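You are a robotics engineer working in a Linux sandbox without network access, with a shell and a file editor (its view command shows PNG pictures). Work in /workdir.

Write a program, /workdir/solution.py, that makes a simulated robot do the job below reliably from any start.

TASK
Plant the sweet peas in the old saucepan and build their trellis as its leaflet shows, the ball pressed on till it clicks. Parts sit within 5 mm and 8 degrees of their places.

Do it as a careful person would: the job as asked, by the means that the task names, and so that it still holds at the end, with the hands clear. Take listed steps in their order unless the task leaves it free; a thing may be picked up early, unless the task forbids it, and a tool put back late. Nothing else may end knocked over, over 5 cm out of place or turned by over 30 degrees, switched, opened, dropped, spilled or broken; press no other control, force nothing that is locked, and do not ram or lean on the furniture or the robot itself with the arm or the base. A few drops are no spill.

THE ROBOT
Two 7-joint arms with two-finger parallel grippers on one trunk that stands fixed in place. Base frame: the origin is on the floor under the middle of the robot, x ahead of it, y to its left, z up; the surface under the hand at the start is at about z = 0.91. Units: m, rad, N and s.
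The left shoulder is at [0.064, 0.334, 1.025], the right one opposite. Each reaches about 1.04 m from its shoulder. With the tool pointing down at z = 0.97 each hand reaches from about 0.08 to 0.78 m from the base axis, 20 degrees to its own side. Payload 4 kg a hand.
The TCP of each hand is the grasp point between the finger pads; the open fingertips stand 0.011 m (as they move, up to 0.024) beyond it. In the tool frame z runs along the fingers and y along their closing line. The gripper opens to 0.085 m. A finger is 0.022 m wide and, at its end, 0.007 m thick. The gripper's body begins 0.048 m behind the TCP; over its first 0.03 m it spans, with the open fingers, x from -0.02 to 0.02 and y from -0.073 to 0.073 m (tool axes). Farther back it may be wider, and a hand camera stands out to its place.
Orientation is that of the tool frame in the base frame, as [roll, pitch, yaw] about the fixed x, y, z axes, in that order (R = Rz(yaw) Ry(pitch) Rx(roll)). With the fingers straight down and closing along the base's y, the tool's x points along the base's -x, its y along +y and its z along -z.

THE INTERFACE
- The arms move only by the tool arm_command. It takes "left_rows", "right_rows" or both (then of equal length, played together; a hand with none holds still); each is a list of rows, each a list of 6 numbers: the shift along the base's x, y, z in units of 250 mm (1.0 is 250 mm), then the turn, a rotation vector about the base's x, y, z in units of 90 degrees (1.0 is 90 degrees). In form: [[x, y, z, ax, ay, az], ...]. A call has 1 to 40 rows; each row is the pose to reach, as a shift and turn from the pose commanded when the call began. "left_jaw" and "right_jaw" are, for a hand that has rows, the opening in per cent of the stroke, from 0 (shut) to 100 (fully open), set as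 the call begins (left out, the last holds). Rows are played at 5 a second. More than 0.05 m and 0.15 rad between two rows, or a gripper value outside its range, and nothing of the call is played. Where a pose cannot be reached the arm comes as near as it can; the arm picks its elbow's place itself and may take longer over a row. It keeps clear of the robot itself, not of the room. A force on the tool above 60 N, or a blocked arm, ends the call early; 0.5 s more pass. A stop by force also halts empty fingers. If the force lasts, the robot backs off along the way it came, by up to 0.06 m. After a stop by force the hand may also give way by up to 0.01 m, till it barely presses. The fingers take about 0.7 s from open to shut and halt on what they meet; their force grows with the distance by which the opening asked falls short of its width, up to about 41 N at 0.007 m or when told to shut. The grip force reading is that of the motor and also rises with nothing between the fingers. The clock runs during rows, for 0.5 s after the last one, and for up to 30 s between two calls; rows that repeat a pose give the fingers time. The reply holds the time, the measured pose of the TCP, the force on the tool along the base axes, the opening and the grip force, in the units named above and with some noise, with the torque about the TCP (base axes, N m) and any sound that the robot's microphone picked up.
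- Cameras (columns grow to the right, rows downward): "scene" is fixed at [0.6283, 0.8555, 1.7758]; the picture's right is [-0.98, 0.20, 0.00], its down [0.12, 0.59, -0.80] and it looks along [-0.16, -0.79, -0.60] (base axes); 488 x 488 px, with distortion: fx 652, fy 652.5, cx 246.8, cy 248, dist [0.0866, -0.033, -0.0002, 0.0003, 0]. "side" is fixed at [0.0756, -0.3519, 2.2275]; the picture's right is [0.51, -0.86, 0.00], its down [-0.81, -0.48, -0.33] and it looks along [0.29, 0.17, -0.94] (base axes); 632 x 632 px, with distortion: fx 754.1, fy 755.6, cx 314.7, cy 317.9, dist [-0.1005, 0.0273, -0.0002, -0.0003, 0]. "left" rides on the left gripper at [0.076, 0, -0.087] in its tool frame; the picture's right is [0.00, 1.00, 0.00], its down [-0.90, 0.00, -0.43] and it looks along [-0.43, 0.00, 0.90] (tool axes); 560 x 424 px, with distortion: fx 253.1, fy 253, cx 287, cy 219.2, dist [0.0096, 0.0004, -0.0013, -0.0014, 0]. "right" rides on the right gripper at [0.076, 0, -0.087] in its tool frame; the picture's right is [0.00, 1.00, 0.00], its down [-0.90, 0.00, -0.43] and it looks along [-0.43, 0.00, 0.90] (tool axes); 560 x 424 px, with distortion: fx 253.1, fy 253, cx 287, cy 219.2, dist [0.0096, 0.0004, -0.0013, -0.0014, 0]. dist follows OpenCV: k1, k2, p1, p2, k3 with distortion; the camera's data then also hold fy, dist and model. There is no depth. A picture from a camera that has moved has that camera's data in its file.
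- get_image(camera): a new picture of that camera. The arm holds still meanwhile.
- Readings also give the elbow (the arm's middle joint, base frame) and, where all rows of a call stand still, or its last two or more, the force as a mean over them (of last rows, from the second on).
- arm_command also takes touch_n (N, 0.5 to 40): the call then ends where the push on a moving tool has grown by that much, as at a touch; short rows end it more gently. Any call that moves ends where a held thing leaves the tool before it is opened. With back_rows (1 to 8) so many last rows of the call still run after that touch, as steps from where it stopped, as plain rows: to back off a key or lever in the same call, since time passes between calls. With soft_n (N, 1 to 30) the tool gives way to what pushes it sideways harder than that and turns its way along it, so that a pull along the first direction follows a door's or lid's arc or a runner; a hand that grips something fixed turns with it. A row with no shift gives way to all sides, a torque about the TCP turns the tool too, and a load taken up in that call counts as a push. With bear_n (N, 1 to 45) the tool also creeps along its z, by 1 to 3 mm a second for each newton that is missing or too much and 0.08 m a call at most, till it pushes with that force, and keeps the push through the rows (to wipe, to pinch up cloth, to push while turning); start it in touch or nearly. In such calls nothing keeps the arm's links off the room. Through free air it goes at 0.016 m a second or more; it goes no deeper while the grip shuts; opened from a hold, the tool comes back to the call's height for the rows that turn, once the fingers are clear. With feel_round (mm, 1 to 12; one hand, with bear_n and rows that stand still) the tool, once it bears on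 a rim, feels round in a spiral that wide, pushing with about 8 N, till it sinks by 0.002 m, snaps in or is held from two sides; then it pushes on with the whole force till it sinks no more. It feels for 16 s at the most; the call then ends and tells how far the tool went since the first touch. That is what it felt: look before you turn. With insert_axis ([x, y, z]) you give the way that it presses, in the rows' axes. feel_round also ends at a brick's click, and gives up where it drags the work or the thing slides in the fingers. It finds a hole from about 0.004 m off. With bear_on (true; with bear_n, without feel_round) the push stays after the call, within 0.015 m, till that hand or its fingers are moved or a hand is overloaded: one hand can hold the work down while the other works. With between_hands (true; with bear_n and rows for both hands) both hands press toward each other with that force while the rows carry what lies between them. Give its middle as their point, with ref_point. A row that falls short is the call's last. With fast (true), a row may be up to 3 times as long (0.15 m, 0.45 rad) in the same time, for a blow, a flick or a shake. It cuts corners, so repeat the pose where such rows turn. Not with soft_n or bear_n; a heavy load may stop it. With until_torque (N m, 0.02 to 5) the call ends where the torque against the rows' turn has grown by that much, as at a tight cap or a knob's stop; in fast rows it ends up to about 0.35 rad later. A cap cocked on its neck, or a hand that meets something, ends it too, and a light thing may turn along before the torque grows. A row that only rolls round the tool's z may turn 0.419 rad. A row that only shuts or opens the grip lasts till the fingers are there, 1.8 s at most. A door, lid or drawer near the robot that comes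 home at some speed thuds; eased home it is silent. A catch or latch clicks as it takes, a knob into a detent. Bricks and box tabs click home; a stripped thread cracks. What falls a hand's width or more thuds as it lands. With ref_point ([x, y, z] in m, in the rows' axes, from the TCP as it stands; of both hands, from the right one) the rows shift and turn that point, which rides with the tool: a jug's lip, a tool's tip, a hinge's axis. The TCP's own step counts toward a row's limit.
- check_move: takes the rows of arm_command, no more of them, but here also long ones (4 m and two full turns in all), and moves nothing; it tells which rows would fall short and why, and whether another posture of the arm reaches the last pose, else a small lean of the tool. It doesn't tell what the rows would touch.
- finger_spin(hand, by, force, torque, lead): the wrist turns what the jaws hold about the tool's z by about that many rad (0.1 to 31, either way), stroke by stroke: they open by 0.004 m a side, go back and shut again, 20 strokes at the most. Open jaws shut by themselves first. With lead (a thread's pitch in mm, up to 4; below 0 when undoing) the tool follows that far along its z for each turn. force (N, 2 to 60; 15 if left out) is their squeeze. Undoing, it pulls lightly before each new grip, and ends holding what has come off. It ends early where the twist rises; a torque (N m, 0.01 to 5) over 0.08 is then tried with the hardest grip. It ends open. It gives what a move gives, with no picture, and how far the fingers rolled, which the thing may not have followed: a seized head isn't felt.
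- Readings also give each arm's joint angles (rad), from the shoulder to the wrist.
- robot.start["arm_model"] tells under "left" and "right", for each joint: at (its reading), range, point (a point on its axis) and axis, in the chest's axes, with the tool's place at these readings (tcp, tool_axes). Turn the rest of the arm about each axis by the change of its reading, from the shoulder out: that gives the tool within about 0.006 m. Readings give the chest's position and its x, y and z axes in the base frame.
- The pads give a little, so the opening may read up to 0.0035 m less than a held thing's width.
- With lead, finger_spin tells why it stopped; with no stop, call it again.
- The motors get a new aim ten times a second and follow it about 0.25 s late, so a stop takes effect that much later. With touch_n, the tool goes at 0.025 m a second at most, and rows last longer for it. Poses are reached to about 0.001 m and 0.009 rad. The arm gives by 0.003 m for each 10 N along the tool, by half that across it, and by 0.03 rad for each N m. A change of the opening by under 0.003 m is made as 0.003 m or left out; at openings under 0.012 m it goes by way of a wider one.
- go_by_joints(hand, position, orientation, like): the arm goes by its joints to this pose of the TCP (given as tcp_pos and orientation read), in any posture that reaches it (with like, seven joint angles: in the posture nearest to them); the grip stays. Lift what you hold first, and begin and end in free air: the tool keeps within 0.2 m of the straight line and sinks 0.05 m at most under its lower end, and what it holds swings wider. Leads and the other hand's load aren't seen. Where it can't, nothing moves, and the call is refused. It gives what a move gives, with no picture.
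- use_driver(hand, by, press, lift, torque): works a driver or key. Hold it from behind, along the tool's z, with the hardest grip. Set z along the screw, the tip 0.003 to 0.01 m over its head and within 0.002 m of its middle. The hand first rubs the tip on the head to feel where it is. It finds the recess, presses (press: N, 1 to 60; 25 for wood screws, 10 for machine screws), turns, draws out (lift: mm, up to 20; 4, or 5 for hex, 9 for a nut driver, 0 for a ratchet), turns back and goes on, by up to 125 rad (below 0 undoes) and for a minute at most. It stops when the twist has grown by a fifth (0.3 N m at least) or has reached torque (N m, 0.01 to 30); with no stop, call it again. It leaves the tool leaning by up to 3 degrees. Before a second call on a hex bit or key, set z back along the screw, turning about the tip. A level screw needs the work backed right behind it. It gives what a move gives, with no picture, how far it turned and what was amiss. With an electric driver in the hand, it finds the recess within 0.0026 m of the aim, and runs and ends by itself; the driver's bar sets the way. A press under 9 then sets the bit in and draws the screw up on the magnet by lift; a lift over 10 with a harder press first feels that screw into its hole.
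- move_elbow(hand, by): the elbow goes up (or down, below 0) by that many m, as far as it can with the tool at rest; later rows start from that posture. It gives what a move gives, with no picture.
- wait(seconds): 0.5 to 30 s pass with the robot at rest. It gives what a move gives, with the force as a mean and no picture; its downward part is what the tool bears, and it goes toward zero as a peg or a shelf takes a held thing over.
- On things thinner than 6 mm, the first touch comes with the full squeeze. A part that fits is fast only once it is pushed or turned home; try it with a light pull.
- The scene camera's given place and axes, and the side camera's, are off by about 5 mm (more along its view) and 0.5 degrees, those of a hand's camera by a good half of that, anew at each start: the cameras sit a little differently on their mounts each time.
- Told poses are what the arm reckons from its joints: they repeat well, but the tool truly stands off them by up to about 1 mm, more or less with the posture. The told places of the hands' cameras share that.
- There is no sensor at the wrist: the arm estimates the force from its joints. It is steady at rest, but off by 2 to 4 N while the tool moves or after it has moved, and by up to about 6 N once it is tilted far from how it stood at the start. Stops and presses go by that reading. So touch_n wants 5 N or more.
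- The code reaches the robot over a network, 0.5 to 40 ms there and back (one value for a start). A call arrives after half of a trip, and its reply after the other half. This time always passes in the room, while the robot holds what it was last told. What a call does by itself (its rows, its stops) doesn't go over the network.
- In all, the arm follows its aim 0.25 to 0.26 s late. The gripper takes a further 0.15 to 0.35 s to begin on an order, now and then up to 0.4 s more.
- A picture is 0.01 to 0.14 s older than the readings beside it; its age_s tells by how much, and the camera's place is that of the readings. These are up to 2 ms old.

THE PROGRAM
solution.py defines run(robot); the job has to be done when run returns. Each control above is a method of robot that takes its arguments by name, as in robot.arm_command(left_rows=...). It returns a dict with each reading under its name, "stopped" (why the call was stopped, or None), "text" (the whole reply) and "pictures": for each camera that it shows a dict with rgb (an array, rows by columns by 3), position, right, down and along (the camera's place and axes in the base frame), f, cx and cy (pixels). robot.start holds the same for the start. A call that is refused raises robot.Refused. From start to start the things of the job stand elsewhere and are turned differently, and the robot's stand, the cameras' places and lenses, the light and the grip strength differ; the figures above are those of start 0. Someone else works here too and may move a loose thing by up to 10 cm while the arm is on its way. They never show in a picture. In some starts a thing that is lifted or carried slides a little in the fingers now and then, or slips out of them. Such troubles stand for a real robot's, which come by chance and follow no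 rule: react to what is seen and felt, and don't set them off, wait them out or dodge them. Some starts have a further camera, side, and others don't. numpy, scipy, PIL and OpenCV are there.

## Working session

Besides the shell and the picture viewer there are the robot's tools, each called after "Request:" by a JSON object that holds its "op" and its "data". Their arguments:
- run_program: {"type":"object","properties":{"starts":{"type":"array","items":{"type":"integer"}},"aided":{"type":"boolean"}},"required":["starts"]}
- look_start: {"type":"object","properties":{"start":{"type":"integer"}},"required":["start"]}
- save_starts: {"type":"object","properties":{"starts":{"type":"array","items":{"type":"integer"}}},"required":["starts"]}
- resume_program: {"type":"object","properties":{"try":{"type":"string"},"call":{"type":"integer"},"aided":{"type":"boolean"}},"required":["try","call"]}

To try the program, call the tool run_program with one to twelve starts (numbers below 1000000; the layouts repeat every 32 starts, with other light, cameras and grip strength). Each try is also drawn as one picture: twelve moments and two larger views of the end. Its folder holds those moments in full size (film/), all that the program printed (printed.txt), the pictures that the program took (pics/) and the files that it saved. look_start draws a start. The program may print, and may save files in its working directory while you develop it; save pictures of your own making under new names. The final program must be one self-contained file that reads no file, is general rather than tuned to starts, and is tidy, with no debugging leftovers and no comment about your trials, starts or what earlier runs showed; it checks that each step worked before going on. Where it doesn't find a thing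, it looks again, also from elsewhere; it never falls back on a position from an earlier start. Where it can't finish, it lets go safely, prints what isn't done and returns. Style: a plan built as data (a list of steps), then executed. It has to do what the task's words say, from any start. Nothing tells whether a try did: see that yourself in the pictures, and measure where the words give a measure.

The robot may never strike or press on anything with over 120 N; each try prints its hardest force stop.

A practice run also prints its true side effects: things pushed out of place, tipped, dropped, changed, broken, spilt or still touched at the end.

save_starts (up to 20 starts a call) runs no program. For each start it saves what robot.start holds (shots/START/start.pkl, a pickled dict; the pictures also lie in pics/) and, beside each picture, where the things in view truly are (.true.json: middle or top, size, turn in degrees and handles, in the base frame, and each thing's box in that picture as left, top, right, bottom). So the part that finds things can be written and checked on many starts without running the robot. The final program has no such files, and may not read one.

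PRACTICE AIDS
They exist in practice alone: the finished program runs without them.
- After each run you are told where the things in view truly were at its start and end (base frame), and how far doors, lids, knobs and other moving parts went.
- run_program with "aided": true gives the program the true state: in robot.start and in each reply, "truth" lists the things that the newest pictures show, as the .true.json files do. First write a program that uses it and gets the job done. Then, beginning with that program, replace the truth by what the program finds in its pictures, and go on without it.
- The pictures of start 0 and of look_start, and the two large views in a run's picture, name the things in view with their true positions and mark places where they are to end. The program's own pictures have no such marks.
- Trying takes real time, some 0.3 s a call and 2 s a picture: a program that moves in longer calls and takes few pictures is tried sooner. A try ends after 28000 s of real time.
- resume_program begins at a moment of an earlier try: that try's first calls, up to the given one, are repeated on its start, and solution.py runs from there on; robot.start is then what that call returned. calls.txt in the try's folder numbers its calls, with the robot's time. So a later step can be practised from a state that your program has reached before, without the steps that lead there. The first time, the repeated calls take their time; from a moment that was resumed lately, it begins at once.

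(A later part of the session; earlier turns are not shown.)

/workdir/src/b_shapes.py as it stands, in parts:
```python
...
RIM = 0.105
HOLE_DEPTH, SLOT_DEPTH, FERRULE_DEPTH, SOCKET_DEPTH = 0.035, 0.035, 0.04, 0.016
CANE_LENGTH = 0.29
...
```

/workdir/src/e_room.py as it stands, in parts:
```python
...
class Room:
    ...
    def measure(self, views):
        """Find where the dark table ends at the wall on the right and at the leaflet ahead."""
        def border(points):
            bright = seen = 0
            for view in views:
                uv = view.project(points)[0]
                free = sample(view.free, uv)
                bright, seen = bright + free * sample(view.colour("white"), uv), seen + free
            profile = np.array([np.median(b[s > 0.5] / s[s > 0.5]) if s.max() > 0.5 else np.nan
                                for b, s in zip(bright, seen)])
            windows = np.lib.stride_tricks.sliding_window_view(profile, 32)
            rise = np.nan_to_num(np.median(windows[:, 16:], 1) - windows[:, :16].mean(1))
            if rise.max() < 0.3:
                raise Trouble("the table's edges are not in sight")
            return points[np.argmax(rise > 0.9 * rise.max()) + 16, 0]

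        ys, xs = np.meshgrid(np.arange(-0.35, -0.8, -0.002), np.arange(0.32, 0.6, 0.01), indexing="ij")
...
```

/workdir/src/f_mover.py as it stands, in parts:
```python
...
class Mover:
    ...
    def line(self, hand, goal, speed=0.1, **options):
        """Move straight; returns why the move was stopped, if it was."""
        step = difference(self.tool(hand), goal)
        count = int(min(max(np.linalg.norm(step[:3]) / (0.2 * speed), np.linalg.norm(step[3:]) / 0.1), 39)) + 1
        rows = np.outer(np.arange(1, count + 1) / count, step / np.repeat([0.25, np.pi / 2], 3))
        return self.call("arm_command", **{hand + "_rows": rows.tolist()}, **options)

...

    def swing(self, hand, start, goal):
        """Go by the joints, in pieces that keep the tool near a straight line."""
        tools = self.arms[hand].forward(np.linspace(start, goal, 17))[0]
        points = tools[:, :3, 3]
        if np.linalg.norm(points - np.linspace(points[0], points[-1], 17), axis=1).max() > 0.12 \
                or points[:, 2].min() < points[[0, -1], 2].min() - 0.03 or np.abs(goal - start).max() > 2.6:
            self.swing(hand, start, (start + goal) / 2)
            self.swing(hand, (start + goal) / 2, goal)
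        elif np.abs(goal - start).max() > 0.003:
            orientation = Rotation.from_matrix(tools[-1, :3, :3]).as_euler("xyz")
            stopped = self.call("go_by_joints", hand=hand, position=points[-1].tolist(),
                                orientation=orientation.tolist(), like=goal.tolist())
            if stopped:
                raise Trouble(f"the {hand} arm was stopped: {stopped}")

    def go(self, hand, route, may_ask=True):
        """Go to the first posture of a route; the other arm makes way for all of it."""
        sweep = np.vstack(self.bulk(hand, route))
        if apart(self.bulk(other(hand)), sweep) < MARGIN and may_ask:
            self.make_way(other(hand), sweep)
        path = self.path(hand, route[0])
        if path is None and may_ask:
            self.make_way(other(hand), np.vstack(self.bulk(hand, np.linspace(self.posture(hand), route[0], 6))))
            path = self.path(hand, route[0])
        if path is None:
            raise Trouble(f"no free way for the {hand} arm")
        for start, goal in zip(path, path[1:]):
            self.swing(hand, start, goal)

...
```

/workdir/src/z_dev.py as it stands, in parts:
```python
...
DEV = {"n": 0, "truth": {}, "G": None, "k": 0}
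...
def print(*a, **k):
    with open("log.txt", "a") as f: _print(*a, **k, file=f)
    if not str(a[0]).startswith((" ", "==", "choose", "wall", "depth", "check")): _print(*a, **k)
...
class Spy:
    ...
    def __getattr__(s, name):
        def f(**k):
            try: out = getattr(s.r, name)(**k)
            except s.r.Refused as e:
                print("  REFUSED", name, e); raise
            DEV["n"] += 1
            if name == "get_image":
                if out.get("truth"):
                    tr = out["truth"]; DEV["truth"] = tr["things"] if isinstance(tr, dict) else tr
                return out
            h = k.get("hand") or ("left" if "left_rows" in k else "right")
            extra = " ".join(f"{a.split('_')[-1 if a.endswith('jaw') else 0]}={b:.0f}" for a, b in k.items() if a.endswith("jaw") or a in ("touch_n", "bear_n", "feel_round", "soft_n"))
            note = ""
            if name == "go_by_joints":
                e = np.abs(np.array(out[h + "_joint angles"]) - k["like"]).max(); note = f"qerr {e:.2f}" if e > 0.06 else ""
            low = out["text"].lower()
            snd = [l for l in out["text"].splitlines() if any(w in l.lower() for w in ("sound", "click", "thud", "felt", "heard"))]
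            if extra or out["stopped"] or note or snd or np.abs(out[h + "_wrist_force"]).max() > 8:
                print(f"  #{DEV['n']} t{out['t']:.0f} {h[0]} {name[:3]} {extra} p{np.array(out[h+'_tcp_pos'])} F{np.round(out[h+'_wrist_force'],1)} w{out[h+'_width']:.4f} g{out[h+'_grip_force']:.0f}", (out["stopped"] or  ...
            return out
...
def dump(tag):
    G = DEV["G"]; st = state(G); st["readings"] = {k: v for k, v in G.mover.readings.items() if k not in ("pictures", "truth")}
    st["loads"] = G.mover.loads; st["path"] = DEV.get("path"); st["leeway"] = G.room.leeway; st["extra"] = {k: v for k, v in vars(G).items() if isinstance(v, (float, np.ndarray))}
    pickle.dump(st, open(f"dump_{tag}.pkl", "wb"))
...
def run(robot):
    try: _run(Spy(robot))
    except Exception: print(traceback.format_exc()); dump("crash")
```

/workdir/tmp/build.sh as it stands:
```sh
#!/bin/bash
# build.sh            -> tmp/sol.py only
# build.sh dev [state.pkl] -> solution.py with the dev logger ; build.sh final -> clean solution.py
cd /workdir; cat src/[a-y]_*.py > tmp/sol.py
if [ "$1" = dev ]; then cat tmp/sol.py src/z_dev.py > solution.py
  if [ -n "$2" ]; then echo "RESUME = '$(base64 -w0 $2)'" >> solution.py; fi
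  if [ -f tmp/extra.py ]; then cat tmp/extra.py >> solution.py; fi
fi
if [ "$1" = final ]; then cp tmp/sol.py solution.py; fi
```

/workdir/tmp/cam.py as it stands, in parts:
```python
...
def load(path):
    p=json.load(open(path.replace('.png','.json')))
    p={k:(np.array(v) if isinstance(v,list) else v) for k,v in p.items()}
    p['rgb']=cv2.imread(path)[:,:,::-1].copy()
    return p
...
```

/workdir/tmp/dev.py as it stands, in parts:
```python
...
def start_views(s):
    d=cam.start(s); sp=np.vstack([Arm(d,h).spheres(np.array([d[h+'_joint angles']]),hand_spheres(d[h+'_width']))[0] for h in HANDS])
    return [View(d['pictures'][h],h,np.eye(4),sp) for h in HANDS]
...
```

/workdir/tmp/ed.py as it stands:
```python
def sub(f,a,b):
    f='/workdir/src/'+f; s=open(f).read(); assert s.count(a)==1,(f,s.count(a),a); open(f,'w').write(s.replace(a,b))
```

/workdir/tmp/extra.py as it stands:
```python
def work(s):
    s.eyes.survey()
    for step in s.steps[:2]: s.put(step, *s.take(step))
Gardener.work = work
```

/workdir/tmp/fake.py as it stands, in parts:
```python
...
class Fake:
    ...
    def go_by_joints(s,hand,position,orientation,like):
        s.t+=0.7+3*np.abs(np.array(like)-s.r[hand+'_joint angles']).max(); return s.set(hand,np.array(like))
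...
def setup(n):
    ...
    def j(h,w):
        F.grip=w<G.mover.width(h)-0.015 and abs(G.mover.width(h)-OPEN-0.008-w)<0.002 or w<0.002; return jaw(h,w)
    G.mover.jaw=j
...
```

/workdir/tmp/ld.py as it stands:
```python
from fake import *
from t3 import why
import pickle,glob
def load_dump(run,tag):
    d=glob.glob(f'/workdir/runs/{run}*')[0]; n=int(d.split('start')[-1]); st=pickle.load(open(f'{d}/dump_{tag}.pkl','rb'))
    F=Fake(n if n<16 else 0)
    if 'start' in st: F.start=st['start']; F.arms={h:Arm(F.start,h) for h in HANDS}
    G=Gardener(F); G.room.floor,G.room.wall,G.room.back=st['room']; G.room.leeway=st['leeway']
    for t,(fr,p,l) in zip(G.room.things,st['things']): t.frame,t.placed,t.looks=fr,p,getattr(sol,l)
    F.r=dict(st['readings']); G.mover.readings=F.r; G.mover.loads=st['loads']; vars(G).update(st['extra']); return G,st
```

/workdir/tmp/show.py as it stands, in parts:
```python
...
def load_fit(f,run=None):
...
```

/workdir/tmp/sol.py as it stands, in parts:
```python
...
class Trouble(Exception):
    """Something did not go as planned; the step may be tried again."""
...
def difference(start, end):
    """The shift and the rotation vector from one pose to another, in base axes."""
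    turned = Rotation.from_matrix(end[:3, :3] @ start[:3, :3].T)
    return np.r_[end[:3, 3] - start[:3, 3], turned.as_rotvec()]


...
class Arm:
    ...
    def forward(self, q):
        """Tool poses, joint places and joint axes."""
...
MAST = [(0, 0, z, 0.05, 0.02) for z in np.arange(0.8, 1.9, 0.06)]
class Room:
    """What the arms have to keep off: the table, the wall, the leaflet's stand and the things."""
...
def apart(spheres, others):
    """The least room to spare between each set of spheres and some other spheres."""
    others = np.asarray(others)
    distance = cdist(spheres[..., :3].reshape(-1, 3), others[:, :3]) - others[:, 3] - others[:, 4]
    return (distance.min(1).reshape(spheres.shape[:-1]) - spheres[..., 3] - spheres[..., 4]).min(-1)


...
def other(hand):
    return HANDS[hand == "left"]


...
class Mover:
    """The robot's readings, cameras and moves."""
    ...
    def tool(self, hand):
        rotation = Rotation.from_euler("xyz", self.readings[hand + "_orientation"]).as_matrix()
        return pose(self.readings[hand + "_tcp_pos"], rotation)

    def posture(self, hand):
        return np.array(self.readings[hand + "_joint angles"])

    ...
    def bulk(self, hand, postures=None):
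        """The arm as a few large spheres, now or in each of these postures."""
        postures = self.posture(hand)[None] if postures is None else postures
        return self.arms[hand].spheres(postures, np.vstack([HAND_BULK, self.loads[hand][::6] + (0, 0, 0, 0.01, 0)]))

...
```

```bash
cd /workdir; cat runs/014_start0/log.txt | cut -c1-220
```

```text
choose label right tilt 50 az -25 above 0 at [ 0.4865 -0.4402  0.9151]
  #109 t172 r arm jaw=35 p[ 0.46   -0.1036  1.077 ] F[-1.3 -0.1 -0.5] w0.0294 g0  
  fit 113_confirm_0: LABEL [0.3 0.2 0.1|-0.0 0.1 0.3] 58/97
  #115 t183 r arm touch=8 p[ 0.4711 -0.4383  1.012 ] F[ 0.   0.5 -1. ] w0.0294 g0  
  #116 t184 r arm jaw=9 p[ 0.4709 -0.4382  1.0116] F[ 0.   0.3 -1.5] w0.0166 g33  
  REFUSED go_by_joints it found no way there; nothing moved
Traceback (most recent call last):
  File "solution.py", line 837, in call
    self.readings = getattr(self.robot, control)(**arguments)
                    ~~~~~~~~~~~~~~~~~~~~~~~~~~~~^^^^^^^^^^^^^
  File "solution.py", line 1440, in f
    try: out = getattr(s.r, name)(**k)
               ~~~~~~~~~~~~~~~~~~^^^^^
Refused: it found no way there; nothing moved

The above exception was the direct cause of the following exception:

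Traceback (most recent call last):
  File "solution.py", line 1537, in run
    try: _run(Spy(robot))
         ~~~~^^^^^^^^^^^^
  File "solution.py", line 1423, in run
    Gardener(robot).work()
    ~~~~~~~~~~~~~~~~~~~~^^
  File "solution.py", line 1542, in work
    for step in s.steps[:2]: s.put(step, *s.take(step))
                             ~~~~~^^^^^^^^^^^^^^^^^^^^^
  File "solution.py", line 1501, in new
    out = old(s, *a, **k); after(s, a, out); return out
  File "solution.py", line 1381, in put
    mover.go(hand, route)
    ~~~~~~~~^^^^^^^^^^^^^
  File "solution.py", line 924, in go
    self.swing(hand, start, goal)
    ~~~~~~~~~~^^^^^^^^^^^^^^^^^^^
  File "solution.py", line 907, in swing
    stopped = self.call("go_by_joints", hand=hand, position=points[-1].tolist(),
  File "solution.py", line 839, in call
    raise Trouble(f"the robot refused a move: {refusal}") from refusal
<run_path>.Trouble: the robot refused a move: it found no way there; nothing moved
```

```bash
cd /workdir/tmp; python - <<'E'
from ed import sub
sub('z_dev.py','print("  REFUSED", name, e); raise','print("  REFUSED", DEV["n"], name, e, {a: np.round(b, 3).tolist() for a, b in k.items() if a in ("position", "orientation", "like")}, DEV["G"].mover.posture(k.get("hand", "left"))); raise')
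sub('z_dev.py','''    except Exception: print(traceback.format_exc()); dump("crash")''','''    except Exception as e: print("CRASH", repr(e), [f"{f.name}:{f.lineno}" for f in traceback.extract_tb(e.__traceback__)]); dump("crash")''')
E
bash build.sh; tail -5 ../runs/014_start0/calls.txt; cat > t7.py <<'E'
from ld import *
G,st=load_dump('014','crash'); h,goal=st['path']; m=G.mover; arm=m.arms[h]; print(m.posture(h),m.tool(h),goal, m.posture('left'), m.tool('left')[:3,3])
for s in np.linspace(0,1,11):
    q=m.posture(h); p=(q+s*(goal-q))[None]; T,J,_=arm.forward(p); print(f'{s:.1f}',T[0][:3,3],J[0,3],J[0,5],apart(m.bulk(h,p),m.bulk(other(h))[0]),apart(m.bulk(h,p),MAST))
E
python t7.py
```

```text
116 184.2 s arm_command
117 186.0 s arm_command
118 188.7 s go_by_joints
119 194.1 s go_by_joints
120 196.5 s go_by_joints
[-0.789 -0.374 -0.536  1.866 -1.47  -0.084 -1.803] [[ 0.0305  0.3522  0.9354  0.5387]
 [-0.0682  0.9344 -0.3495 -0.4126]
 [-0.9972 -0.0531  0.0525  1.4402]
 [ 0.      0.      0.      1.    ]] [-0.0131  0.1813 -1.2621  1.8454 -2.0772 -1.4313 -1.88  ] [ 0.36  -0.497  0.098  2.094 -0.473  0.791  2.126] [0.3498 0.1513 1.1899]
0.0 [ 0.5383 -0.4121  1.4403] [-0.055  -0.2232  1.4152] [ 0.2489 -0.3036  1.4236] [0.3553] [0.0634]
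0.1 [ 0.5568 -0.3867  1.4195] [-0.0467 -0.2467  1.4231] [ 0.2656 -0.2819  1.4133] [0.3444] [0.0852]
0.2 [ 0.5701 -0.3584  1.394 ] [-0.0353 -0.2685  1.4299] [ 0.2777 -0.2571  1.4028] [0.3182] [0.1054]
0.3 [ 0.5774 -0.3276  1.3645] [-0.021  -0.2881  1.4355] [ 0.285  -0.2301  1.3924] [0.2899] [0.1229]
0.4 [ 0.5779 -0.2952  1.3318] [-0.0041 -0.3052  1.4399] [ 0.2872 -0.2017  1.3824] [0.2601] [0.1389]
0.5 [ 0.5708 -0.262   1.2971] [ 0.0151 -0.3195  1.443 ] [ 0.2843 -0.1729  1.3729] [0.2296] [0.1487]
0.6 [ 0.5558 -0.2294  1.2617] [ 0.0361 -0.3307  1.4449] [ 0.2763 -0.1445  1.3642] [0.1993] [0.1465]
0.7 [ 0.5328 -0.1988  1.227 ] [ 0.0585 -0.3385  1.4455] [ 0.2637 -0.1175  1.3564] [0.1705] [0.1386]
0.8 [ 0.5026 -0.172   1.1946] [ 0.0819 -0.3429  1.4448] [ 0.2469 -0.0926  1.3498] [0.1445] [0.1248]
0.9 [ 0.4662 -0.1502  1.1659] [ 0.1058 -0.3437  1.4429] [ 0.2264 -0.0704  1.3445] [0.123] [0.0981]
1.0 [ 0.4255 -0.1348  1.1422] [ 0.1297 -0.3408  1.4396] [ 0.2029 -0.0515  1.3404] [0.1078] [0.0703]
```

```bash
cd /workdir; cp tmp/sol.py solution.py; cat >> solution.py <<'E'
def run(robot):
    room = Room(); m = Mover(robot, room); h = "right"; arm = m.arms[h]
    goal = np.array([-0.0131, 0.1813, -1.2621, 1.8454, -2.0772, -1.4313, -1.88]); q = m.posture(h)
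    for s in (1, 0.7, 0.4, 0.2, 0.1, 0.2, 0.4, 0.7, 1):
        p = q + s * (goal - q); T = arm.forward(p[None])[0][0]
        try:
            r = robot.go_by_joints(hand=h, position=T[:3, 3].tolist(), orientation=Rotation.from_matrix(T[:3, :3]).as_euler("xyz").tolist(), like=p.tolist())
            print(s, r["t"], r["stopped"], np.round(np.array(r["right_joint angles"]) - p, 2), r["right_width"])
            if s == 1: break
        except robot.Refused as e: print(s, e)
E
```

```text
(no output)
```

Request:
{"op": "resume_program", "data": {"try": "014_start0", "call": 120}}

```text
start 0: the program ran to its end; ended at 212 s after 9 calls; force stops 0; side effects: st label is still touched; picture: runs/015_start0/film.png
truly, at the start (base frame, m): old red saucepan middle [0.496, -0.034, 0.962], turned -85.0 degrees; white trellis hoop middle [0.315, -0.343, 0.918], turned 177.0 degrees; sweet pea seedling middle [0.304, -0.021, 0.951], turned -93.0 degrees; blue trellis hoop middle [0.561, 0.131, 0.918], turned -73.0 degrees; sweet pea seedling middle [0.334, -0.111, 0.951], turned -55.0 degrees; beaded cane middle [0.477, -0.391, 1.06], turned -77.0 degrees; sweet pea label middle [0.487, -0.44, 0.962], turned -78.0 degrees; sweet pea seedling middle [0.33, -0.203, 0.951], turned -175.0 degrees; beaded cane middle [0.466, -0.342, 1.06], turned -77.0 degrees; beaded cane middle [0.455, -0.293, 1.06], turned -77.0 degrees; green trellis dome middle [0.34, 0.119, 0.948], turned -83.0 degrees; yellow ball finial middle [0.265, -0.224, 0.925], turned -154.0 degrees; cane rack middle [0.471, -0.366, 0.93], turned -78.0 degrees
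truly, at the end (base frame, m): old red saucepan middle [0.496, -0.034, 0.962], turned -85.0 degrees; white trellis hoop middle [0.315, -0.343, 0.918], turned 177.0 degrees; sweet pea seedling middle [0.462, -0.104, 0.991], turned -124.0 degrees; blue trellis hoop middle [0.561, 0.131, 0.918], turned -73.0 degrees; sweet pea seedling middle [0.518, -0.063, 0.991], turned -73.0 degrees; beaded cane middle [0.478, -0.39, 1.06], turned -78.0 degrees; sweet pea label middle [0.441, -0.14, 1.093], turned -87.0 degrees; sweet pea seedling middle [0.526, -0.132, 0.991], turned -171.0 degrees; beaded cane middle [0.466, -0.342, 1.06], turned -77.0 degrees; beaded cane middle [0.455, -0.293, 1.06], turned -77.0 degrees; green trellis dome middle [0.34, 0.119, 0.948], turned -83.0 degrees; yellow ball finial middle [0.265, -0.224, 0.925], turned -154.0 degrees; cane rack middle [0.471, -0.366, 0.93], turned -77.0 degrees; trellis leaflet middle [0.766, -0.06, 1.043], turned -90.0 degrees; small pink saucer middle [0.602, 0.33, 0.919], turned -90.0 degrees
1 it found no way there; nothing moved
0.7 200.7 None [ 0.01  0.01  0.   -0.    0.01 -0.01 -0.01] 0.0163
0.4 202.6 None [ 0.02  0.    0.02 -0.   -0.01 -0.    0.01] 0.0163
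0.2 204.1 None [ 0.03  0.    0.03  0.    0.01 -0.   -0.  ] 0.0163
0.1 205.2 None [ 0.03  0.    0.01  0.   -0.01 -0.02  0.01] 0.0163
0.2 206.3 None [ 0.03  0.01  0.01  0.    0.01 -0.02 -0.01] 0.0163
0.4 207.8 None [ 0.03  0.01  0.02 -0.    0.01 -0.02 -0.01] 0.0163
0.7 209.7 None [-0.01  0.01 -0.01 -0.    0.   -0.01 -0.  ] 0.0163
1 211.5 None [ 0.05 -0.03  0.08  0.   -0.02  0.03  0.02] 0.0163
```

```bash
cd /workdir/tmp; python - <<'E'
s=open('../src/f_mover.py').read()
a=s.index("    def swing(self"); b=s.index("    def go(self")
s=s[:a]+'''    def swing(self, hand, start, goal):
        """Go by the joints, in pieces that keep the tool near a straight line."""
        tools = self.arms[hand].forward(np.linspace(start, goal, 17))[0]
        points, largest = tools[:, :3, 3], np.abs(goal - start).max()
        if largest < 0.003:
            return
        if np.linalg.norm(points - np.linspace(points[0], points[-1], 17), axis=1).max() < 0.1 \\
                and points[:, 2].min() > points[[0, -1], 2].min() - 0.03 and largest < 1.8:
            orientation = Rotation.from_matrix(tools[-1, :3, :3]).as_euler("xyz")
            try:
                self.readings = self.robot.go_by_joints(hand=hand, position=points[-1].tolist(),
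                                                        orientation=orientation.tolist(), like=goal.tolist())
            except self.robot.Refused:
                if largest < 0.15:
                    self.line(hand, tools[-1])
            if self.readings["stopped"]:
                raise Trouble(f"the {hand} arm was {self.readings['stopped']}")
            if largest < 0.15 or np.abs(difference(self.tool(hand), tools[-1])).max() < 0.03:
                return
        self.swing(hand, start, (start + goal) / 2)
        self.swing(hand, (start + goal) / 2, goal)

'''+s[b:]
open('../src/f_mover.py','w').write(s)
E
bash build.sh dev runs/006_start0/state_108.pkl
```

```text
(no output)
```

Request:
{"op": "resume_program", "data": {"try": "006_start0", "call": 108, "aided": true}}

```text
start 0: the program ran to its end; ended at 245 s after 55 calls; force stops 0; side effects: none; picture: runs/016_start0/film.png
truly, at the start (base frame, m): old red saucepan middle [0.496, -0.034, 0.962], turned -85.0 degrees; white trellis hoop middle [0.315, -0.343, 0.918], turned 177.0 degrees; sweet pea seedling middle [0.304, -0.021, 0.951], turned -93.0 degrees; blue trellis hoop middle [0.561, 0.131, 0.918], turned -73.0 degrees; sweet pea seedling middle [0.334, -0.111, 0.951], turned -55.0 degrees; beaded cane middle [0.477, -0.391, 1.06], turned -77.0 degrees; sweet pea label middle [0.487, -0.44, 0.962], turned -78.0 degrees; sweet pea seedling middle [0.33, -0.203, 0.951], turned -175.0 degrees; beaded cane middle [0.466, -0.342, 1.06], turned -77.0 degrees; beaded cane middle [0.455, -0.293, 1.06], turned -77.0 degrees; green trellis dome middle [0.34, 0.119, 0.948], turned -83.0 degrees; yellow ball finial middle [0.265, -0.224, 0.925], turned -154.0 degrees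; cane rack middle [0.471, -0.366, 0.93], turned -78.0 degrees
truly, at the end (base frame, m): old red saucepan middle [0.496, -0.034, 0.962], turned -85.0 degrees; white trellis hoop middle [0.315, -0.343, 0.918], turned 177.0 degrees; sweet pea seedling middle [0.462, -0.104, 0.991], turned -124.0 degrees; blue trellis hoop middle [0.561, 0.131, 0.918], turned -73.0 degrees; sweet pea seedling middle [0.518, -0.063, 0.991], turned -73.0 degrees; beaded cane middle [0.477, -0.391, 1.06], turned -78.0 degrees; sweet pea label middle [0.441, -0.14, 0.998], turned -87.0 degrees; sweet pea seedling middle [0.526, -0.132, 0.991], turned -171.0 degrees; beaded cane middle [0.466, -0.342, 1.06], turned -78.0 degrees; beaded cane middle [0.565, -0.094, 1.07], turned -31.0 degrees; green trellis dome middle [0.34, 0.119, 0.948], turned -83.0 degrees; yellow ball finial middle [0.265, -0.224, 0.925], turned -154.0 degrees; trellis leaflet middle [0.766, -0.06, 1.043], turned -90.0 degrees; bare succulent middle [0.722, 0.27, 0.945], turned -90.0 degrees; small pink saucer middle [0.602, 0.33, 0.919], turned -90.0 degrees; cane rack middle [0.472, -0.366, 0.93], turned -78.0 degrees
```

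```bash
cd /workdir; cat runs/016_start0/log.txt | cut -c1-220
```

```text
choose label right tilt 50 az -25 above 0 at [ 0.4865 -0.4402  0.9151]
  #109 t173 r arm jaw=35 p[ 0.46   -0.1036  1.077 ] F[-1.3 -0.2 -0.5] w0.0294 g0  
  fit 113_confirm_0: LABEL [0.1 0.1 -0.0|-0.1 0.0 0.1] 57/96
  #115 t183 r arm touch=8 p[ 0.4699 -0.4377  1.0111] F[ 0.2  0.4 -0.8] w0.0294 g0  
  #116 t184 r arm jaw=9 p[ 0.47   -0.4378  1.0114] F[ 0.3  0.3 -0.3] w0.0166 g33  
  #122 t201 r go_  p[ 0.4257 -0.1345  1.1423] F[ 0.6  0.2 -1. ] w0.0166 g33  qerr 0.07
  #123 t202 l arm jaw=100 p[0.3496 0.1514 1.1898] F[-0.3 -1.7 -1.3] w0.0851 g0  
  fit 126_measure_1: LABEL [0.6 -0.3 1.2|-0.4 -0.0 0.1] 90/130,78/151; SMALL_MARKS [0.2 -0.4 -0.2|0.0 0.0 -0.1] 23/42,66/89
  fit 129_measure_2: LABEL [-0.0 0.5 1.0|0.1 -0.2 0.3] 87/88,73/114; SMALL_MARKS [-0.3 -0.1 0.1|0.0 0.0 0.0] 26/40,3/12
  #131 t211 r arm touch=6 p[ 0.4251 -0.1362  1.0784] F[-0.4 -1.  -2.2] w0.0163 g32 stopped in row 8 (right hand): TOUCH 
depth 0.0017397747285077259 stopped in row 8 (right hand): the force on the tool changed by as much as was asked; the commanded pose now lies on the row's line, as far along as the tool got
  #134 t213 r arm jaw=28 p[ 0.4259 -0.1361  1.0798] F[-0.5 -0.7 -2.8] w0.0230 g0  
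  fit 137_check_3: LABEL [-2.0 0.4 -0.5|-0.2 0.3 0.3] 82/124,56/109
check label 0.6576799577282321 [-0.001   0.0003  0.0342 -0.0029  0.0045  0.0055]
   label: err[-0.8 -0.6 34.6] true z[0.95, 1.045] tilt 0 yaw -87.0 (mine -85.0)
== label done at call 137 t 215 cpu 7
choose cane 1 right tilt 60 az 0 above 0 at [ 0.4544 -0.2944  0.9154]
  #138 t216 r arm jaw=26 p[ 0.3929 -0.1244  1.1085] F[ 0.2 -1.6 -1.9] w0.0230 g0  
  fit 140_confirm_4: CANE [0.6 0.0 0.2|-0.4 -0.4 -4.6] 370/412
  #142 t221 r arm touch=8 p[ 0.4484 -0.2828  1.1042] F[-0.2 -0.9 -2.3] w0.0230 g0  
  #143 t222 r arm jaw=0 p[ 0.4483 -0.2825  1.1043] F[-0.6 -1.6 -2.7] w0.0080 g41  
  #145 t226 r go_  p[ 0.4383 -0.2235  1.226 ] F[-0.3 -2.6 -2.2] w0.0080 g41  qerr 0.07
  #146 t228 r go_  p[ 0.5367 -0.0739  1.2527] F[-0.7 -1.3 -1.9] w0.0080 g41  qerr 0.06
  #148 t230 l arm jaw=100 p[0.4413 0.0059 1.0375] F[-0.7 -0.4 -1.3] w0.0851 g0  
  fit 151_measure_5: CANE [-0.7 1.2 1.4|0.0 0.2 0.4] 127/145,268/290; SMALL_MARKS [-0.9 0.2 0.0|-0.0 -0.0 -0.1] 41/53,0/0
  fit 154_measure_6: CANE [0.3 -0.1 0.1|0.0 -0.1 -0.1] 183/192,256/288; SMALL_MARKS [-0.1 0.2 0.0|-0.0 -0.0 0.1] 39/50,0/0
  #156 t238 r arm touch=6 p[ 0.553  -0.0919  1.1681] F[-0.2 -0.6 -1.9] w0.0077 g40  
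  #157 t242 r arm touch=6 p[ 0.5533 -0.0919  1.1143] F[-1.   0.   1.4] w0.0077 g41  
depth 0.0595416616740001 None
  #160 t244 r arm jaw=18 p[ 0.5533 -0.092   1.1142] F[-1.   0.3 -0.4] w0.0157 g0  
  fit 163_check_7: CANE [0.8 0.1 0.6|-0.1 -0.5 0.0] 139/170,319/363
check cane 1 0.8777077414772727 [-0.     -0.0001 -0.019  -0.0057 -0.004   0.6947]
   cane 1: err[-1.0 0.0 1.6] true z[0.925, 1.215] tilt 0 yaw -31.0 (mine -45.6)
== cane 1 done at call 163 t 245 cpu 9
```

```bash
cd /workdir/tmp; python - <<'E'
from ed import sub
sub('b_shapes.py','= 0.035, 0.035, 0.04, 0.016','= 0.035, 0.035, 0.06, 0.016')
E
rm extra.py; bash build.sh dev runs/016_start0/state_163.pkl; tail -1 ../runs/016_start0/calls.txt
```

```text
163 245.2 s get_image
```

Request:
{"op": "resume_program", "data": {"try": "016_start0", "call": 163, "aided": true}}

```text
start 0: the program ran to its end; ended at 318 s after 52 calls; force stops 0; side effects: st cane1 is still touched; picture: runs/017_start0/film.png
truly, at the start (base frame, m): old red saucepan middle [0.496, -0.034, 0.962], turned -85.0 degrees; white trellis hoop middle [0.315, -0.343, 0.918], turned 177.0 degrees; sweet pea seedling middle [0.304, -0.021, 0.951], turned -93.0 degrees; blue trellis hoop middle [0.561, 0.131, 0.918], turned -73.0 degrees; sweet pea seedling middle [0.334, -0.111, 0.951], turned -55.0 degrees; beaded cane middle [0.477, -0.391, 1.06], turned -77.0 degrees; sweet pea label middle [0.487, -0.44, 0.962], turned -78.0 degrees; sweet pea seedling middle [0.33, -0.203, 0.951], turned -175.0 degrees; beaded cane middle [0.466, -0.342, 1.06], turned -77.0 degrees; beaded cane middle [0.455, -0.293, 1.06], turned -77.0 degrees; green trellis dome middle [0.34, 0.119, 0.948], turned -83.0 degrees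; yellow ball finial middle [0.265, -0.224, 0.925], turned -154.0 degrees; cane rack middle [0.471, -0.366, 0.93], turned -78.0 degrees
truly, at the end (base frame, m): old red saucepan middle [0.496, -0.034, 0.962], turned -85.0 degrees; white trellis hoop middle [0.315, -0.343, 0.918], turned 177.0 degrees; sweet pea seedling middle [0.462, -0.104, 0.991], turned -124.0 degrees; blue trellis hoop middle [0.561, 0.131, 0.918], turned -73.0 degrees; sweet pea seedling middle [0.518, -0.063, 0.991], turned -73.0 degrees; beaded cane middle [0.489, -0.4, 1.065], turned -74.0 degrees; sweet pea label middle [0.688, -0.188, 0.953], turned -86.0 degrees; sweet pea seedling middle [0.526, -0.132, 0.991], turned -171.0 degrees; beaded cane middle [0.478, -0.35, 1.064], turned -79.0 degrees; beaded cane middle [0.465, -0.047, 1.07], turned -33.0 degrees; green trellis dome middle [0.34, 0.119, 0.948], turned -83.0 degrees; yellow ball finial middle [0.265, -0.224, 0.925], turned -154.0 degrees; cane rack middle [0.457, -0.382, 0.938], turned -76.0 degrees; trellis leaflet middle [0.766, -0.06, 1.043], turned -90.0 degrees
CRASH Trouble('the cane 3 does not stay where it is seen') ['run:1544', 'run:1430', 'work:1426', 'take:1325']
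```

```bash
cd /workdir; cat runs/017_start0/log.txt | cut -c1-260
```

```text
choose cane 2 right tilt 60 az 0 above 0 at [ 0.4653 -0.3432  0.9154]
  #164 t246 r arm jaw=26 p[ 0.5157 -0.0848  1.1372] F[-0.9 -0.1 -2.5] w0.0221 g0  
  fit 167_confirm_0: CANE [0.0 0.0 0.0|0.0 0.0 0.0] 0/414
choose cane 2 right tilt 60 az 0 above 0 at [ 0.4319 -0.3126  0.915 ]
  #168 t251 r arm jaw=26 p[ 0.4536 -0.2931  1.128 ] F[ 0.8 -1.9 -0.4] w0.0221 g0  
  fit 171_confirm_1: CANE [0.1 -0.5 0.2|0.5 0.8 -4.6] 234/413
  #173 t256 r arm touch=8 p[ 0.4292 -0.302   1.1056] F[-1.8 -1.2 -0.4] w0.0221 g0  
  #174 t257 r arm jaw=0 p[ 0.4289 -0.3021  1.1056] F[-3.  -2.  -0.3] w0.0080 g40  
  #178 t263 l arm jaw=100 p[0.5659 0.0519 1.0384] F[-0.5  0.3 -0.7] w0.0851 g0  
  fit 181_measure_2: CANE [-0.2 3.5 0.5|0.6 -0.1 0.1] 150/181,252/291; SMALL_MARKS [0.2 -0.2 -0.0|-0.0 0.0 0.0] 43/53,0/3
  fit 184_measure_3: CANE [0.4 -0.1 0.1|0.0 -0.0 -0.0] 140/188,256/288; SMALL_MARKS [0.4 -0.0 -0.0|-0.0 0.0 0.0] 31/54,20/20
  #186 t272 r arm touch=6 p[ 0.4546 -0.0412  1.1685] F[-0.8 -0.6 -2.9] w0.0080 g41  
  #187 t275 r arm touch=6 p[ 0.4548 -0.0418  1.1157] F[-1.1 -0.2 -0.6] w0.0080 g40 stopped in row 16 (right hand): TOUCH 
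depth 0.05885742519690984 stopped in row 16 (right hand): the force on the tool changed by as much as was asked; the commanded pose now lies on the row's line, as far along as the tool got
  #190 t277 r arm jaw=18 p[ 0.4546 -0.0415  1.1165] F[-1.2 -0.1 -1.6] w0.0154 g0  
  fit 193_check_4: CANE [0.1 -0.0 -0.8|-0.3 -0.2 0.1] 74/132,309/351
check cane 2 0.8810612605168269 [ 0.0002 -0.0004  0.0011 -0.0061 -0.0056  0.3522]
   cane 2: err[-1.4 0.5 1.4] true z[0.925, 1.215] tilt 0 yaw -33.0 (mine -65.1)
== cane 2 done at call 193 t 278 cpu 4
choose cane 3 right tilt 60 az 0 above 0 at [ 0.4761 -0.3919  0.9153]
  #194 t280 r arm jaw=26 p[ 0.4214 -0.0213  1.1379] F[-1.  -1.8 -1.7] w0.0224 g0  
  fit 197_confirm_5: CANE [0.0 0.0 0.0|0.0 0.0 0.0] 0/413
  #198 t287 l go_  p[0.3659 0.0845 1.273 ] F[-0.2 -1.5  0.2] w0.0851 g0  qerr 0.07
  #199 t288 l go_  p[0.3656 0.084  1.2433] F[-2.4 -0.7 -1.3] w0.0851 g0  qerr 0.08
  #201 t294 r go_  p[ 0.4126 -0.3328  1.1727] F[ 0.  -1.3 -1. ] w0.0221 g0  qerr 0.08
choose cane 3 right tilt 60 az 0 above 0 at [ 0.454  -0.4079  0.9151]
  #204 t301 r arm jaw=26 p[ 0.3664 -0.2953  1.2426] F[-0.2  1.2 -0.9] w0.0221 g0  
  #205 t306 r go_  p[ 0.4    -0.3427  1.1709] F[-1.5 -0.8 -2. ] w0.0221 g0  qerr 0.14
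  fit 207_confirm_6: CANE [0.0 0.1 -0.0|-0.3 0.2 1.0] 3/421
  #208 t313 l go_  p[0.3659 0.0842 1.2433] F[-1.   0.7 -0.5] w0.0851 g0  qerr 0.08
choose cane 3 right tilt 60 az 0 above 0 at [ 0.4693 -0.426   0.915 ]
  #210 t314 r arm jaw=26 p[ 0.4341 -0.3627  1.1279] F[ 0.3 -2.4 -0.4] w0.0221 g0  
  fit 212_confirm_7: CANE [0.7 0.1 0.3|-1.4 4.2 4.3] 219/259
choose cane 3 right tilt 60 az 0 above 0 at [ 0.47   -0.4259  0.9153]
  #213 t316 r arm jaw=26 p[ 0.4563 -0.372   1.1265] F[-1.4 -0.2 -2. ] w0.0221 g0  
  fit 215_confirm_8: CANE [0.3 0.1 -0.0|-1.6 2.6 1.7] 170/334
CRASH Trouble('the cane 3 does not stay where it is seen') ['run:1544', 'run:1430', 'work:1426', 'take:1325']
```

View /workdir/runs/017_start0/film.png

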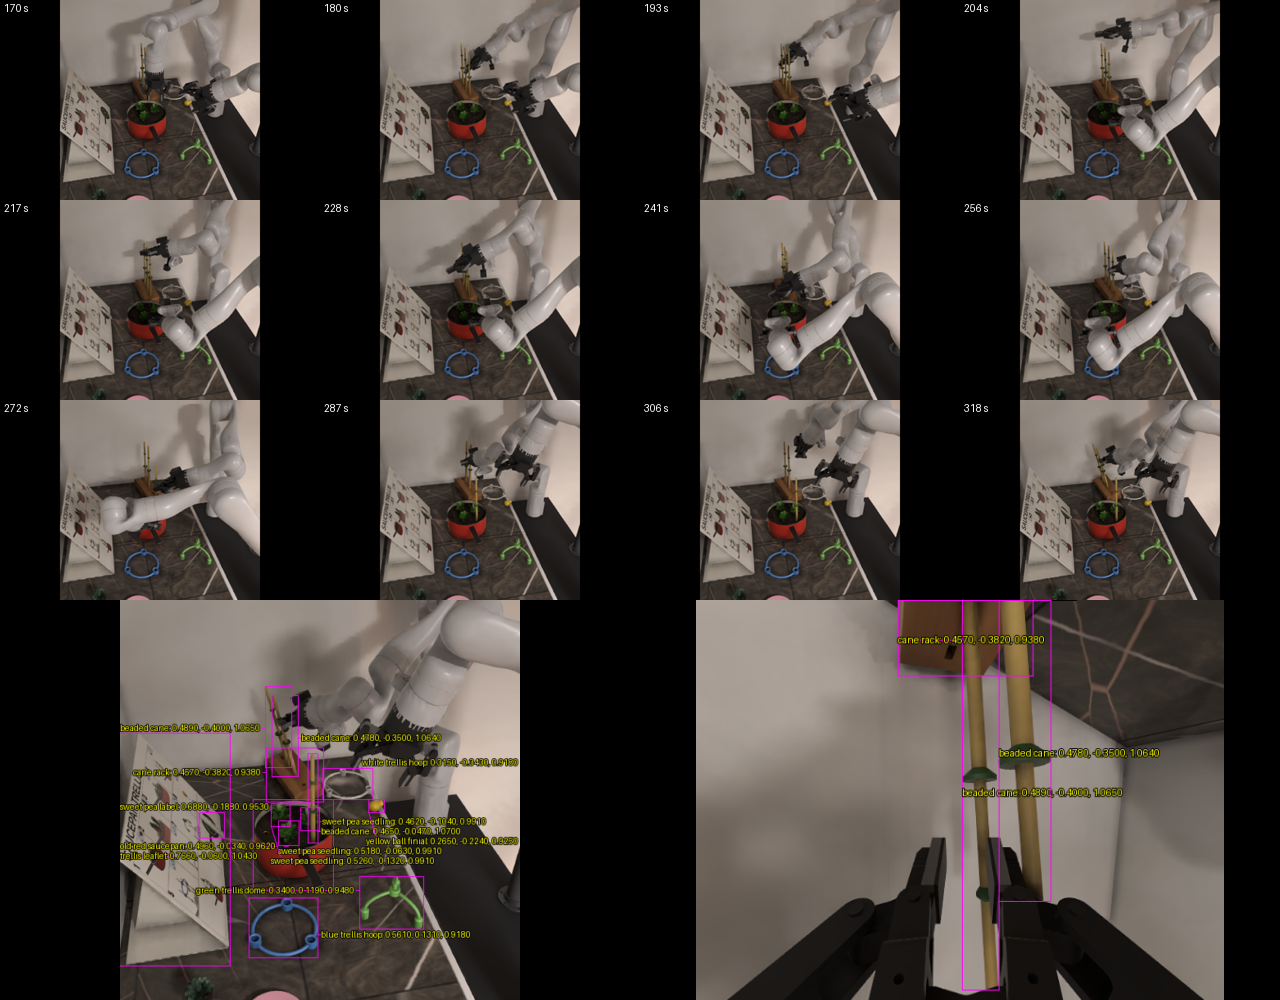

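```bash
cd /workdir; paste <(grep -A22 '^114 ' runs/016_start0/calls.txt) <(grep -A22 '^114 ' runs/017_start0/calls.txt); head -3 runs/017_start0/calls.txt; cat runs/017_start0/printed.txt | head -5
```

```text
114 180.8 s arm_command	114 180.8 s arm_command
115 183.2 s arm_command	115 183.2 s arm_command
116 184.3 s arm_command	116 184.3 s arm_command
117 186.1 s arm_command	117 186.1 s arm_command
118 188.8 s go_by_joints	118 188.8 s go_by_joints
119 193.2 s go_by_joints	119 193.2 s go_by_joints
120 194.7 s go_by_joints	120 194.7 s go_by_joints
121 197.2 s go_by_joints	121 197.2 s go_by_joints
122 200.9 s go_by_joints	122 199.2 s go_by_joints
123 201.6 s arm_command	123 199.9 s arm_command
124 205.3 s go_by_joints	124 203.7 s go_by_joints
125 205.4 s get_image	125 203.7 s get_image
126 205.5 s get_image	126 203.8 s get_image
127 207.3 s arm_command	127 205.7 s arm_command
128 207.4 s get_image	128 205.7 s get_image
129 207.5 s get_image	129 205.8 s get_image
130 208.6 s arm_command	130 206.9 s arm_command
131 210.8 s arm_command	131 209.0 s arm_command
132 211.5 s arm_command	132 209.7 s arm_command
133 211.6 s get_image	133 209.8 s get_image
134 213.1 s arm_command	134 211.0 s arm_command
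135 214.6 s arm_command	135 212.5 s arm_command
136 214.7 s get_image	136 212.6 s get_image
1 0.1 s get_image
2 0.2 s get_image
3 1.6 s arm_command
CRASH Trouble('the cane 3 does not stay where it is seen') ['run:1544', 'run:1430', 'work:1426', 'take:1325']
```

```bash
cd /workdir/tmp; python - <<'E'
from ed import sub
sub('f_mover.py','and largest < 1.8:','and largest < 1.1:')
E
bash build.sh dev; sed -i 's/and abs(G.mover.width(h)-OPEN-0.008-w)<0.002/and abs(G.mover.width(h)-OPEN-0.008-w)<0.002/' fake.py; (OMP_NUM_THREADS=1 nohup python fake.py 0 1 2 3 4 5 6 7 8 9 10 11 12 13 14 15 > f1.txt 2>&1 &)
```

```text
(no output)
```

Request:
{"op": "run_program", "data": {"starts": [0], "aided": true}}

```text
start 0: the program ran to its end; ended at 207 s after 128 calls; force stops 0; side effects: none; picture: runs/018_start0/film.png
truly, at the start (base frame, m): old red saucepan middle [0.496, -0.034, 0.962], turned -85.0 degrees; white trellis hoop middle [0.315, -0.343, 0.918], turned 177.0 degrees; sweet pea seedling middle [0.304, -0.021, 0.951], turned -93.0 degrees; blue trellis hoop middle [0.561, 0.131, 0.918], turned -73.0 degrees; sweet pea seedling middle [0.334, -0.111, 0.951], turned -55.0 degrees; beaded cane middle [0.477, -0.391, 1.06], turned -77.0 degrees; sweet pea label middle [0.487, -0.44, 0.962], turned -78.0 degrees; sweet pea seedling middle [0.33, -0.203, 0.951], turned -175.0 degrees; beaded cane middle [0.466, -0.342, 1.06], turned -77.0 degrees; beaded cane middle [0.455, -0.293, 1.06], turned -77.0 degrees; green trellis dome middle [0.34, 0.119, 0.948], turned -83.0 degrees; yellow ball finial middle [0.265, -0.224, 0.925], turned -154.0 degrees; cane rack middle [0.471, -0.366, 0.93], turned -78.0 degrees
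truly, at the end (base frame, m): old red saucepan middle [0.496, -0.034, 0.962], turned -85.0 degrees; white trellis hoop middle [0.315, -0.343, 0.918], turned 177.0 degrees; sweet pea seedling middle [0.462, -0.103, 0.991], turned -140.0 degrees; blue trellis hoop middle [0.561, 0.131, 0.918], turned -73.0 degrees; sweet pea seedling middle [0.518, -0.065, 0.991], turned -70.0 degrees; beaded cane middle [0.477, -0.391, 1.06], turned -77.0 degrees; sweet pea label middle [0.487, -0.44, 0.962], turned -78.0 degrees; sweet pea seedling middle [0.524, -0.133, 0.991], turned -170.0 degrees; beaded cane middle [0.466, -0.342, 1.06], turned -77.0 degrees; beaded cane middle [0.455, -0.293, 1.06], turned -77.0 degrees; green trellis dome middle [0.34, 0.119, 0.948], turned -83.0 degrees; yellow ball finial middle [0.265, -0.224, 0.925], turned -154.0 degrees
CRASH Trouble('no grip fits the label') ['run:1544', 'run:1430', 'work:1426', 'take:1314', 'new:1508', 'choose:1306']
```

```bash
cd /workdir; grep -n -A200 'seedling . done' runs/018_start0/log.txt | tail -n +1 | awk '/choose label/{p=1} p' | cut -d- -f2- | grep -v "qerr\|jaw=100" | cut -c1-230; grep -c . tmp/f1.txt
```

```text
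choose label left tilt 62 az -30 above 0 at [ 0.4817 -0.438   0.915 ]
  #117 t183 l arm jaw=35 p[0.35   0.0316 1.1296] F[-1.1  1.5 -1.1] w0.0301 g0  
  fit 123_confirm_13: LABEL [-0.0 -0.1 0.0|0.0 -0.0 0.0] 7/99
CRASH Trouble('no grip fits the label') ['run:1544', 'run:1430', 'work:1426', 'take:1314', 'new:1508', 'choose:1306']
34
```

```bash
sleep 240; cd /workdir/tmp; grep -v "seedling\|^survey" f1.txt | cut -c1-150
```

```text
== 0 wall -0.496 back 0.664
TROUBLE not found: label ['    ~~~~~~~~~~~~~^^', '  File "/workdir/tmp/sol.py", line 1200, in survey', '    views = self.look_round(room.things, views
== 1 wall -0.548 back 0.710
TROUBLE not found: label ['    ~~~~~~~~~~~~~^^', '  File "/workdir/tmp/sol.py", line 1200, in survey', '    views = self.look_round(room.things, views
== 2 wall -0.498 back 0.660
TROUBLE not found: label ['    ~~~~~~~~~~~~~^^', '  File "/workdir/tmp/sol.py", line 1200, in survey', '    views = self.look_round(room.things, views
== 3 wall -0.594 back 0.714
TROUBLE not found: label ['    ~~~~~~~~~~~~~^^', '  File "/workdir/tmp/sol.py", line 1200, in survey', '    views = self.look_round(room.things, views
== 4 wall -0.494 back 0.710
TROUBLE not found: label ['    ~~~~~~~~~~~~~^^', '  File "/workdir/tmp/sol.py", line 1200, in survey', '    views = self.look_round(room.things, views
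== 5 wall -0.494 back 0.662
TROUBLE not found: label ['    ~~~~~~~~~~~~~^^', '  File "/workdir/tmp/sol.py", line 1200, in survey', '    views = self.look_round(room.things, views
== 6 wall -0.492 back 0.712
TROUBLE not found: label ['    ~~~~~~~~~~~~~^^', '  File "/workdir/tmp/sol.py", line 1200, in survey', '    views = self.look_round(room.things, views
== 7 wall -0.546 back 0.660
TROUBLE not found: label ['    ~~~~~~~~~~~~~^^', '  File "/workdir/tmp/sol.py", line 1200, in survey', '    views = self.look_round(room.things, views
== 8 wall -0.492 back 0.704
TROUBLE not found: label ['    ~~~~~~~~~~~~~^^', '  File "/workdir/tmp/sol.py", line 1200, in survey', '    views = self.look_round(room.things, views
== 9 wall -0.490 back 0.714
TROUBLE not found: label ['    ~~~~~~~~~~~~~^^', '  File "/workdir/tmp/sol.py", line 1200, in survey', '    views = self.look_round(room.things, views
== 10 wall -0.596 back 0.708
   !! line unreachable right -0.006422702489186527
TROUBLE not found: label ['    ~~~~~~~~~~~~~^^', '  File "/workdir/tmp/sol.py", line 1200, in survey', '    views = self.look_round(room.things, views
== 11 wall -0.594 back 0.608
TROUBLE not found: label ['    ~~~~~~~~~~~~~^^', '  File "/workdir/tmp/sol.py", line 1200, in survey', '    views = self.look_round(room.things, views
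== 12 wall -0.492 back 0.660
TROUBLE not found: label ['    ~~~~~~~~~~~~~^^', '  File "/workdir/tmp/sol.py", line 1200, in survey', '    views = self.look_round(room.things, views
== 13 wall -0.496 back 0.666
TROUBLE not found: label ['    ~~~~~~~~~~~~~^^', '  File "/workdir/tmp/sol.py", line 1200, in survey', '    views = self.look_round(room.things, views
== 14 wall -0.494 back 0.660
TROUBLE not found: label ['    ~~~~~~~~~~~~~^^', '  File "/workdir/tmp/sol.py", line 1200, in survey', '    views = self.look_round(room.things, views
== 15 wall -0.550 back 0.660
  no truth for rack
TROUBLE not found: label ['    ~~~~~~~~~~~~~^^', '  File "/workdir/tmp/sol.py", line 1200, in survey', '    views = self.look_round(room.things, views
```

```bash
cd /workdir/tmp; python - <<'E'
from ed import sub
sub('e_room.py','''            return points[np.argmax(rise > 0.9 * rise.max()) + 16, 0]
''','''            first = np.argmax(rise > 0.9 * rise.max())
            window = np.nan_to_num(profile[first:first + 32], nan=np.nanmax(profile))
            steps = [window[k:k + 3].mean() - window[k - 3:k].mean() for k in range(12, 26)]
            return points[first + 11 + np.argmax(steps):, 0][:2].mean(0)
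''')
E
bash build.sh; cat > t8.py <<'E'
from dev import *
from show import load_fit
import glob
for n in range(16):
    r=Room(); r.measure(start_views(n)); print(n,round(r.wall,3),round(r.back,3),end=' | ')
print()
d=load_fit(glob.glob('../runs/018_start0/fit_*survey*.pkl')[0]); import pickle
st=pickle.load(open(sorted(glob.glob('../runs/018_start0/state_*.pkl'),key=len)[0],'rb'))
for v in d['views']: v.frame=v.frame@st['mounts'][v.hand]
r=Room(); r.measure(d['views']); print(r.wall,r.back,len(d['views']))
E
python t8.py
```

```text
0 -0.501 0.665 | 1 -0.551 0.715 | 2 -0.503 0.667 | 3 -0.599 0.719 | 4 -0.497 0.717 | 5 -0.499 0.669 | 6 -0.495 0.717 | 7 -0.549 0.665 | 8 -0.497 0.711 | 9 -0.495 0.715 | 10 -0.599 0.715 | 11 -0.599 0.613 | 12 -0.497 0.663 | 13 -0.501 0.675 | 14 -0.497 0.667 | 15 -0.553 0.667 | 
-0.4990000000000001 0.6690000000000002 12
```

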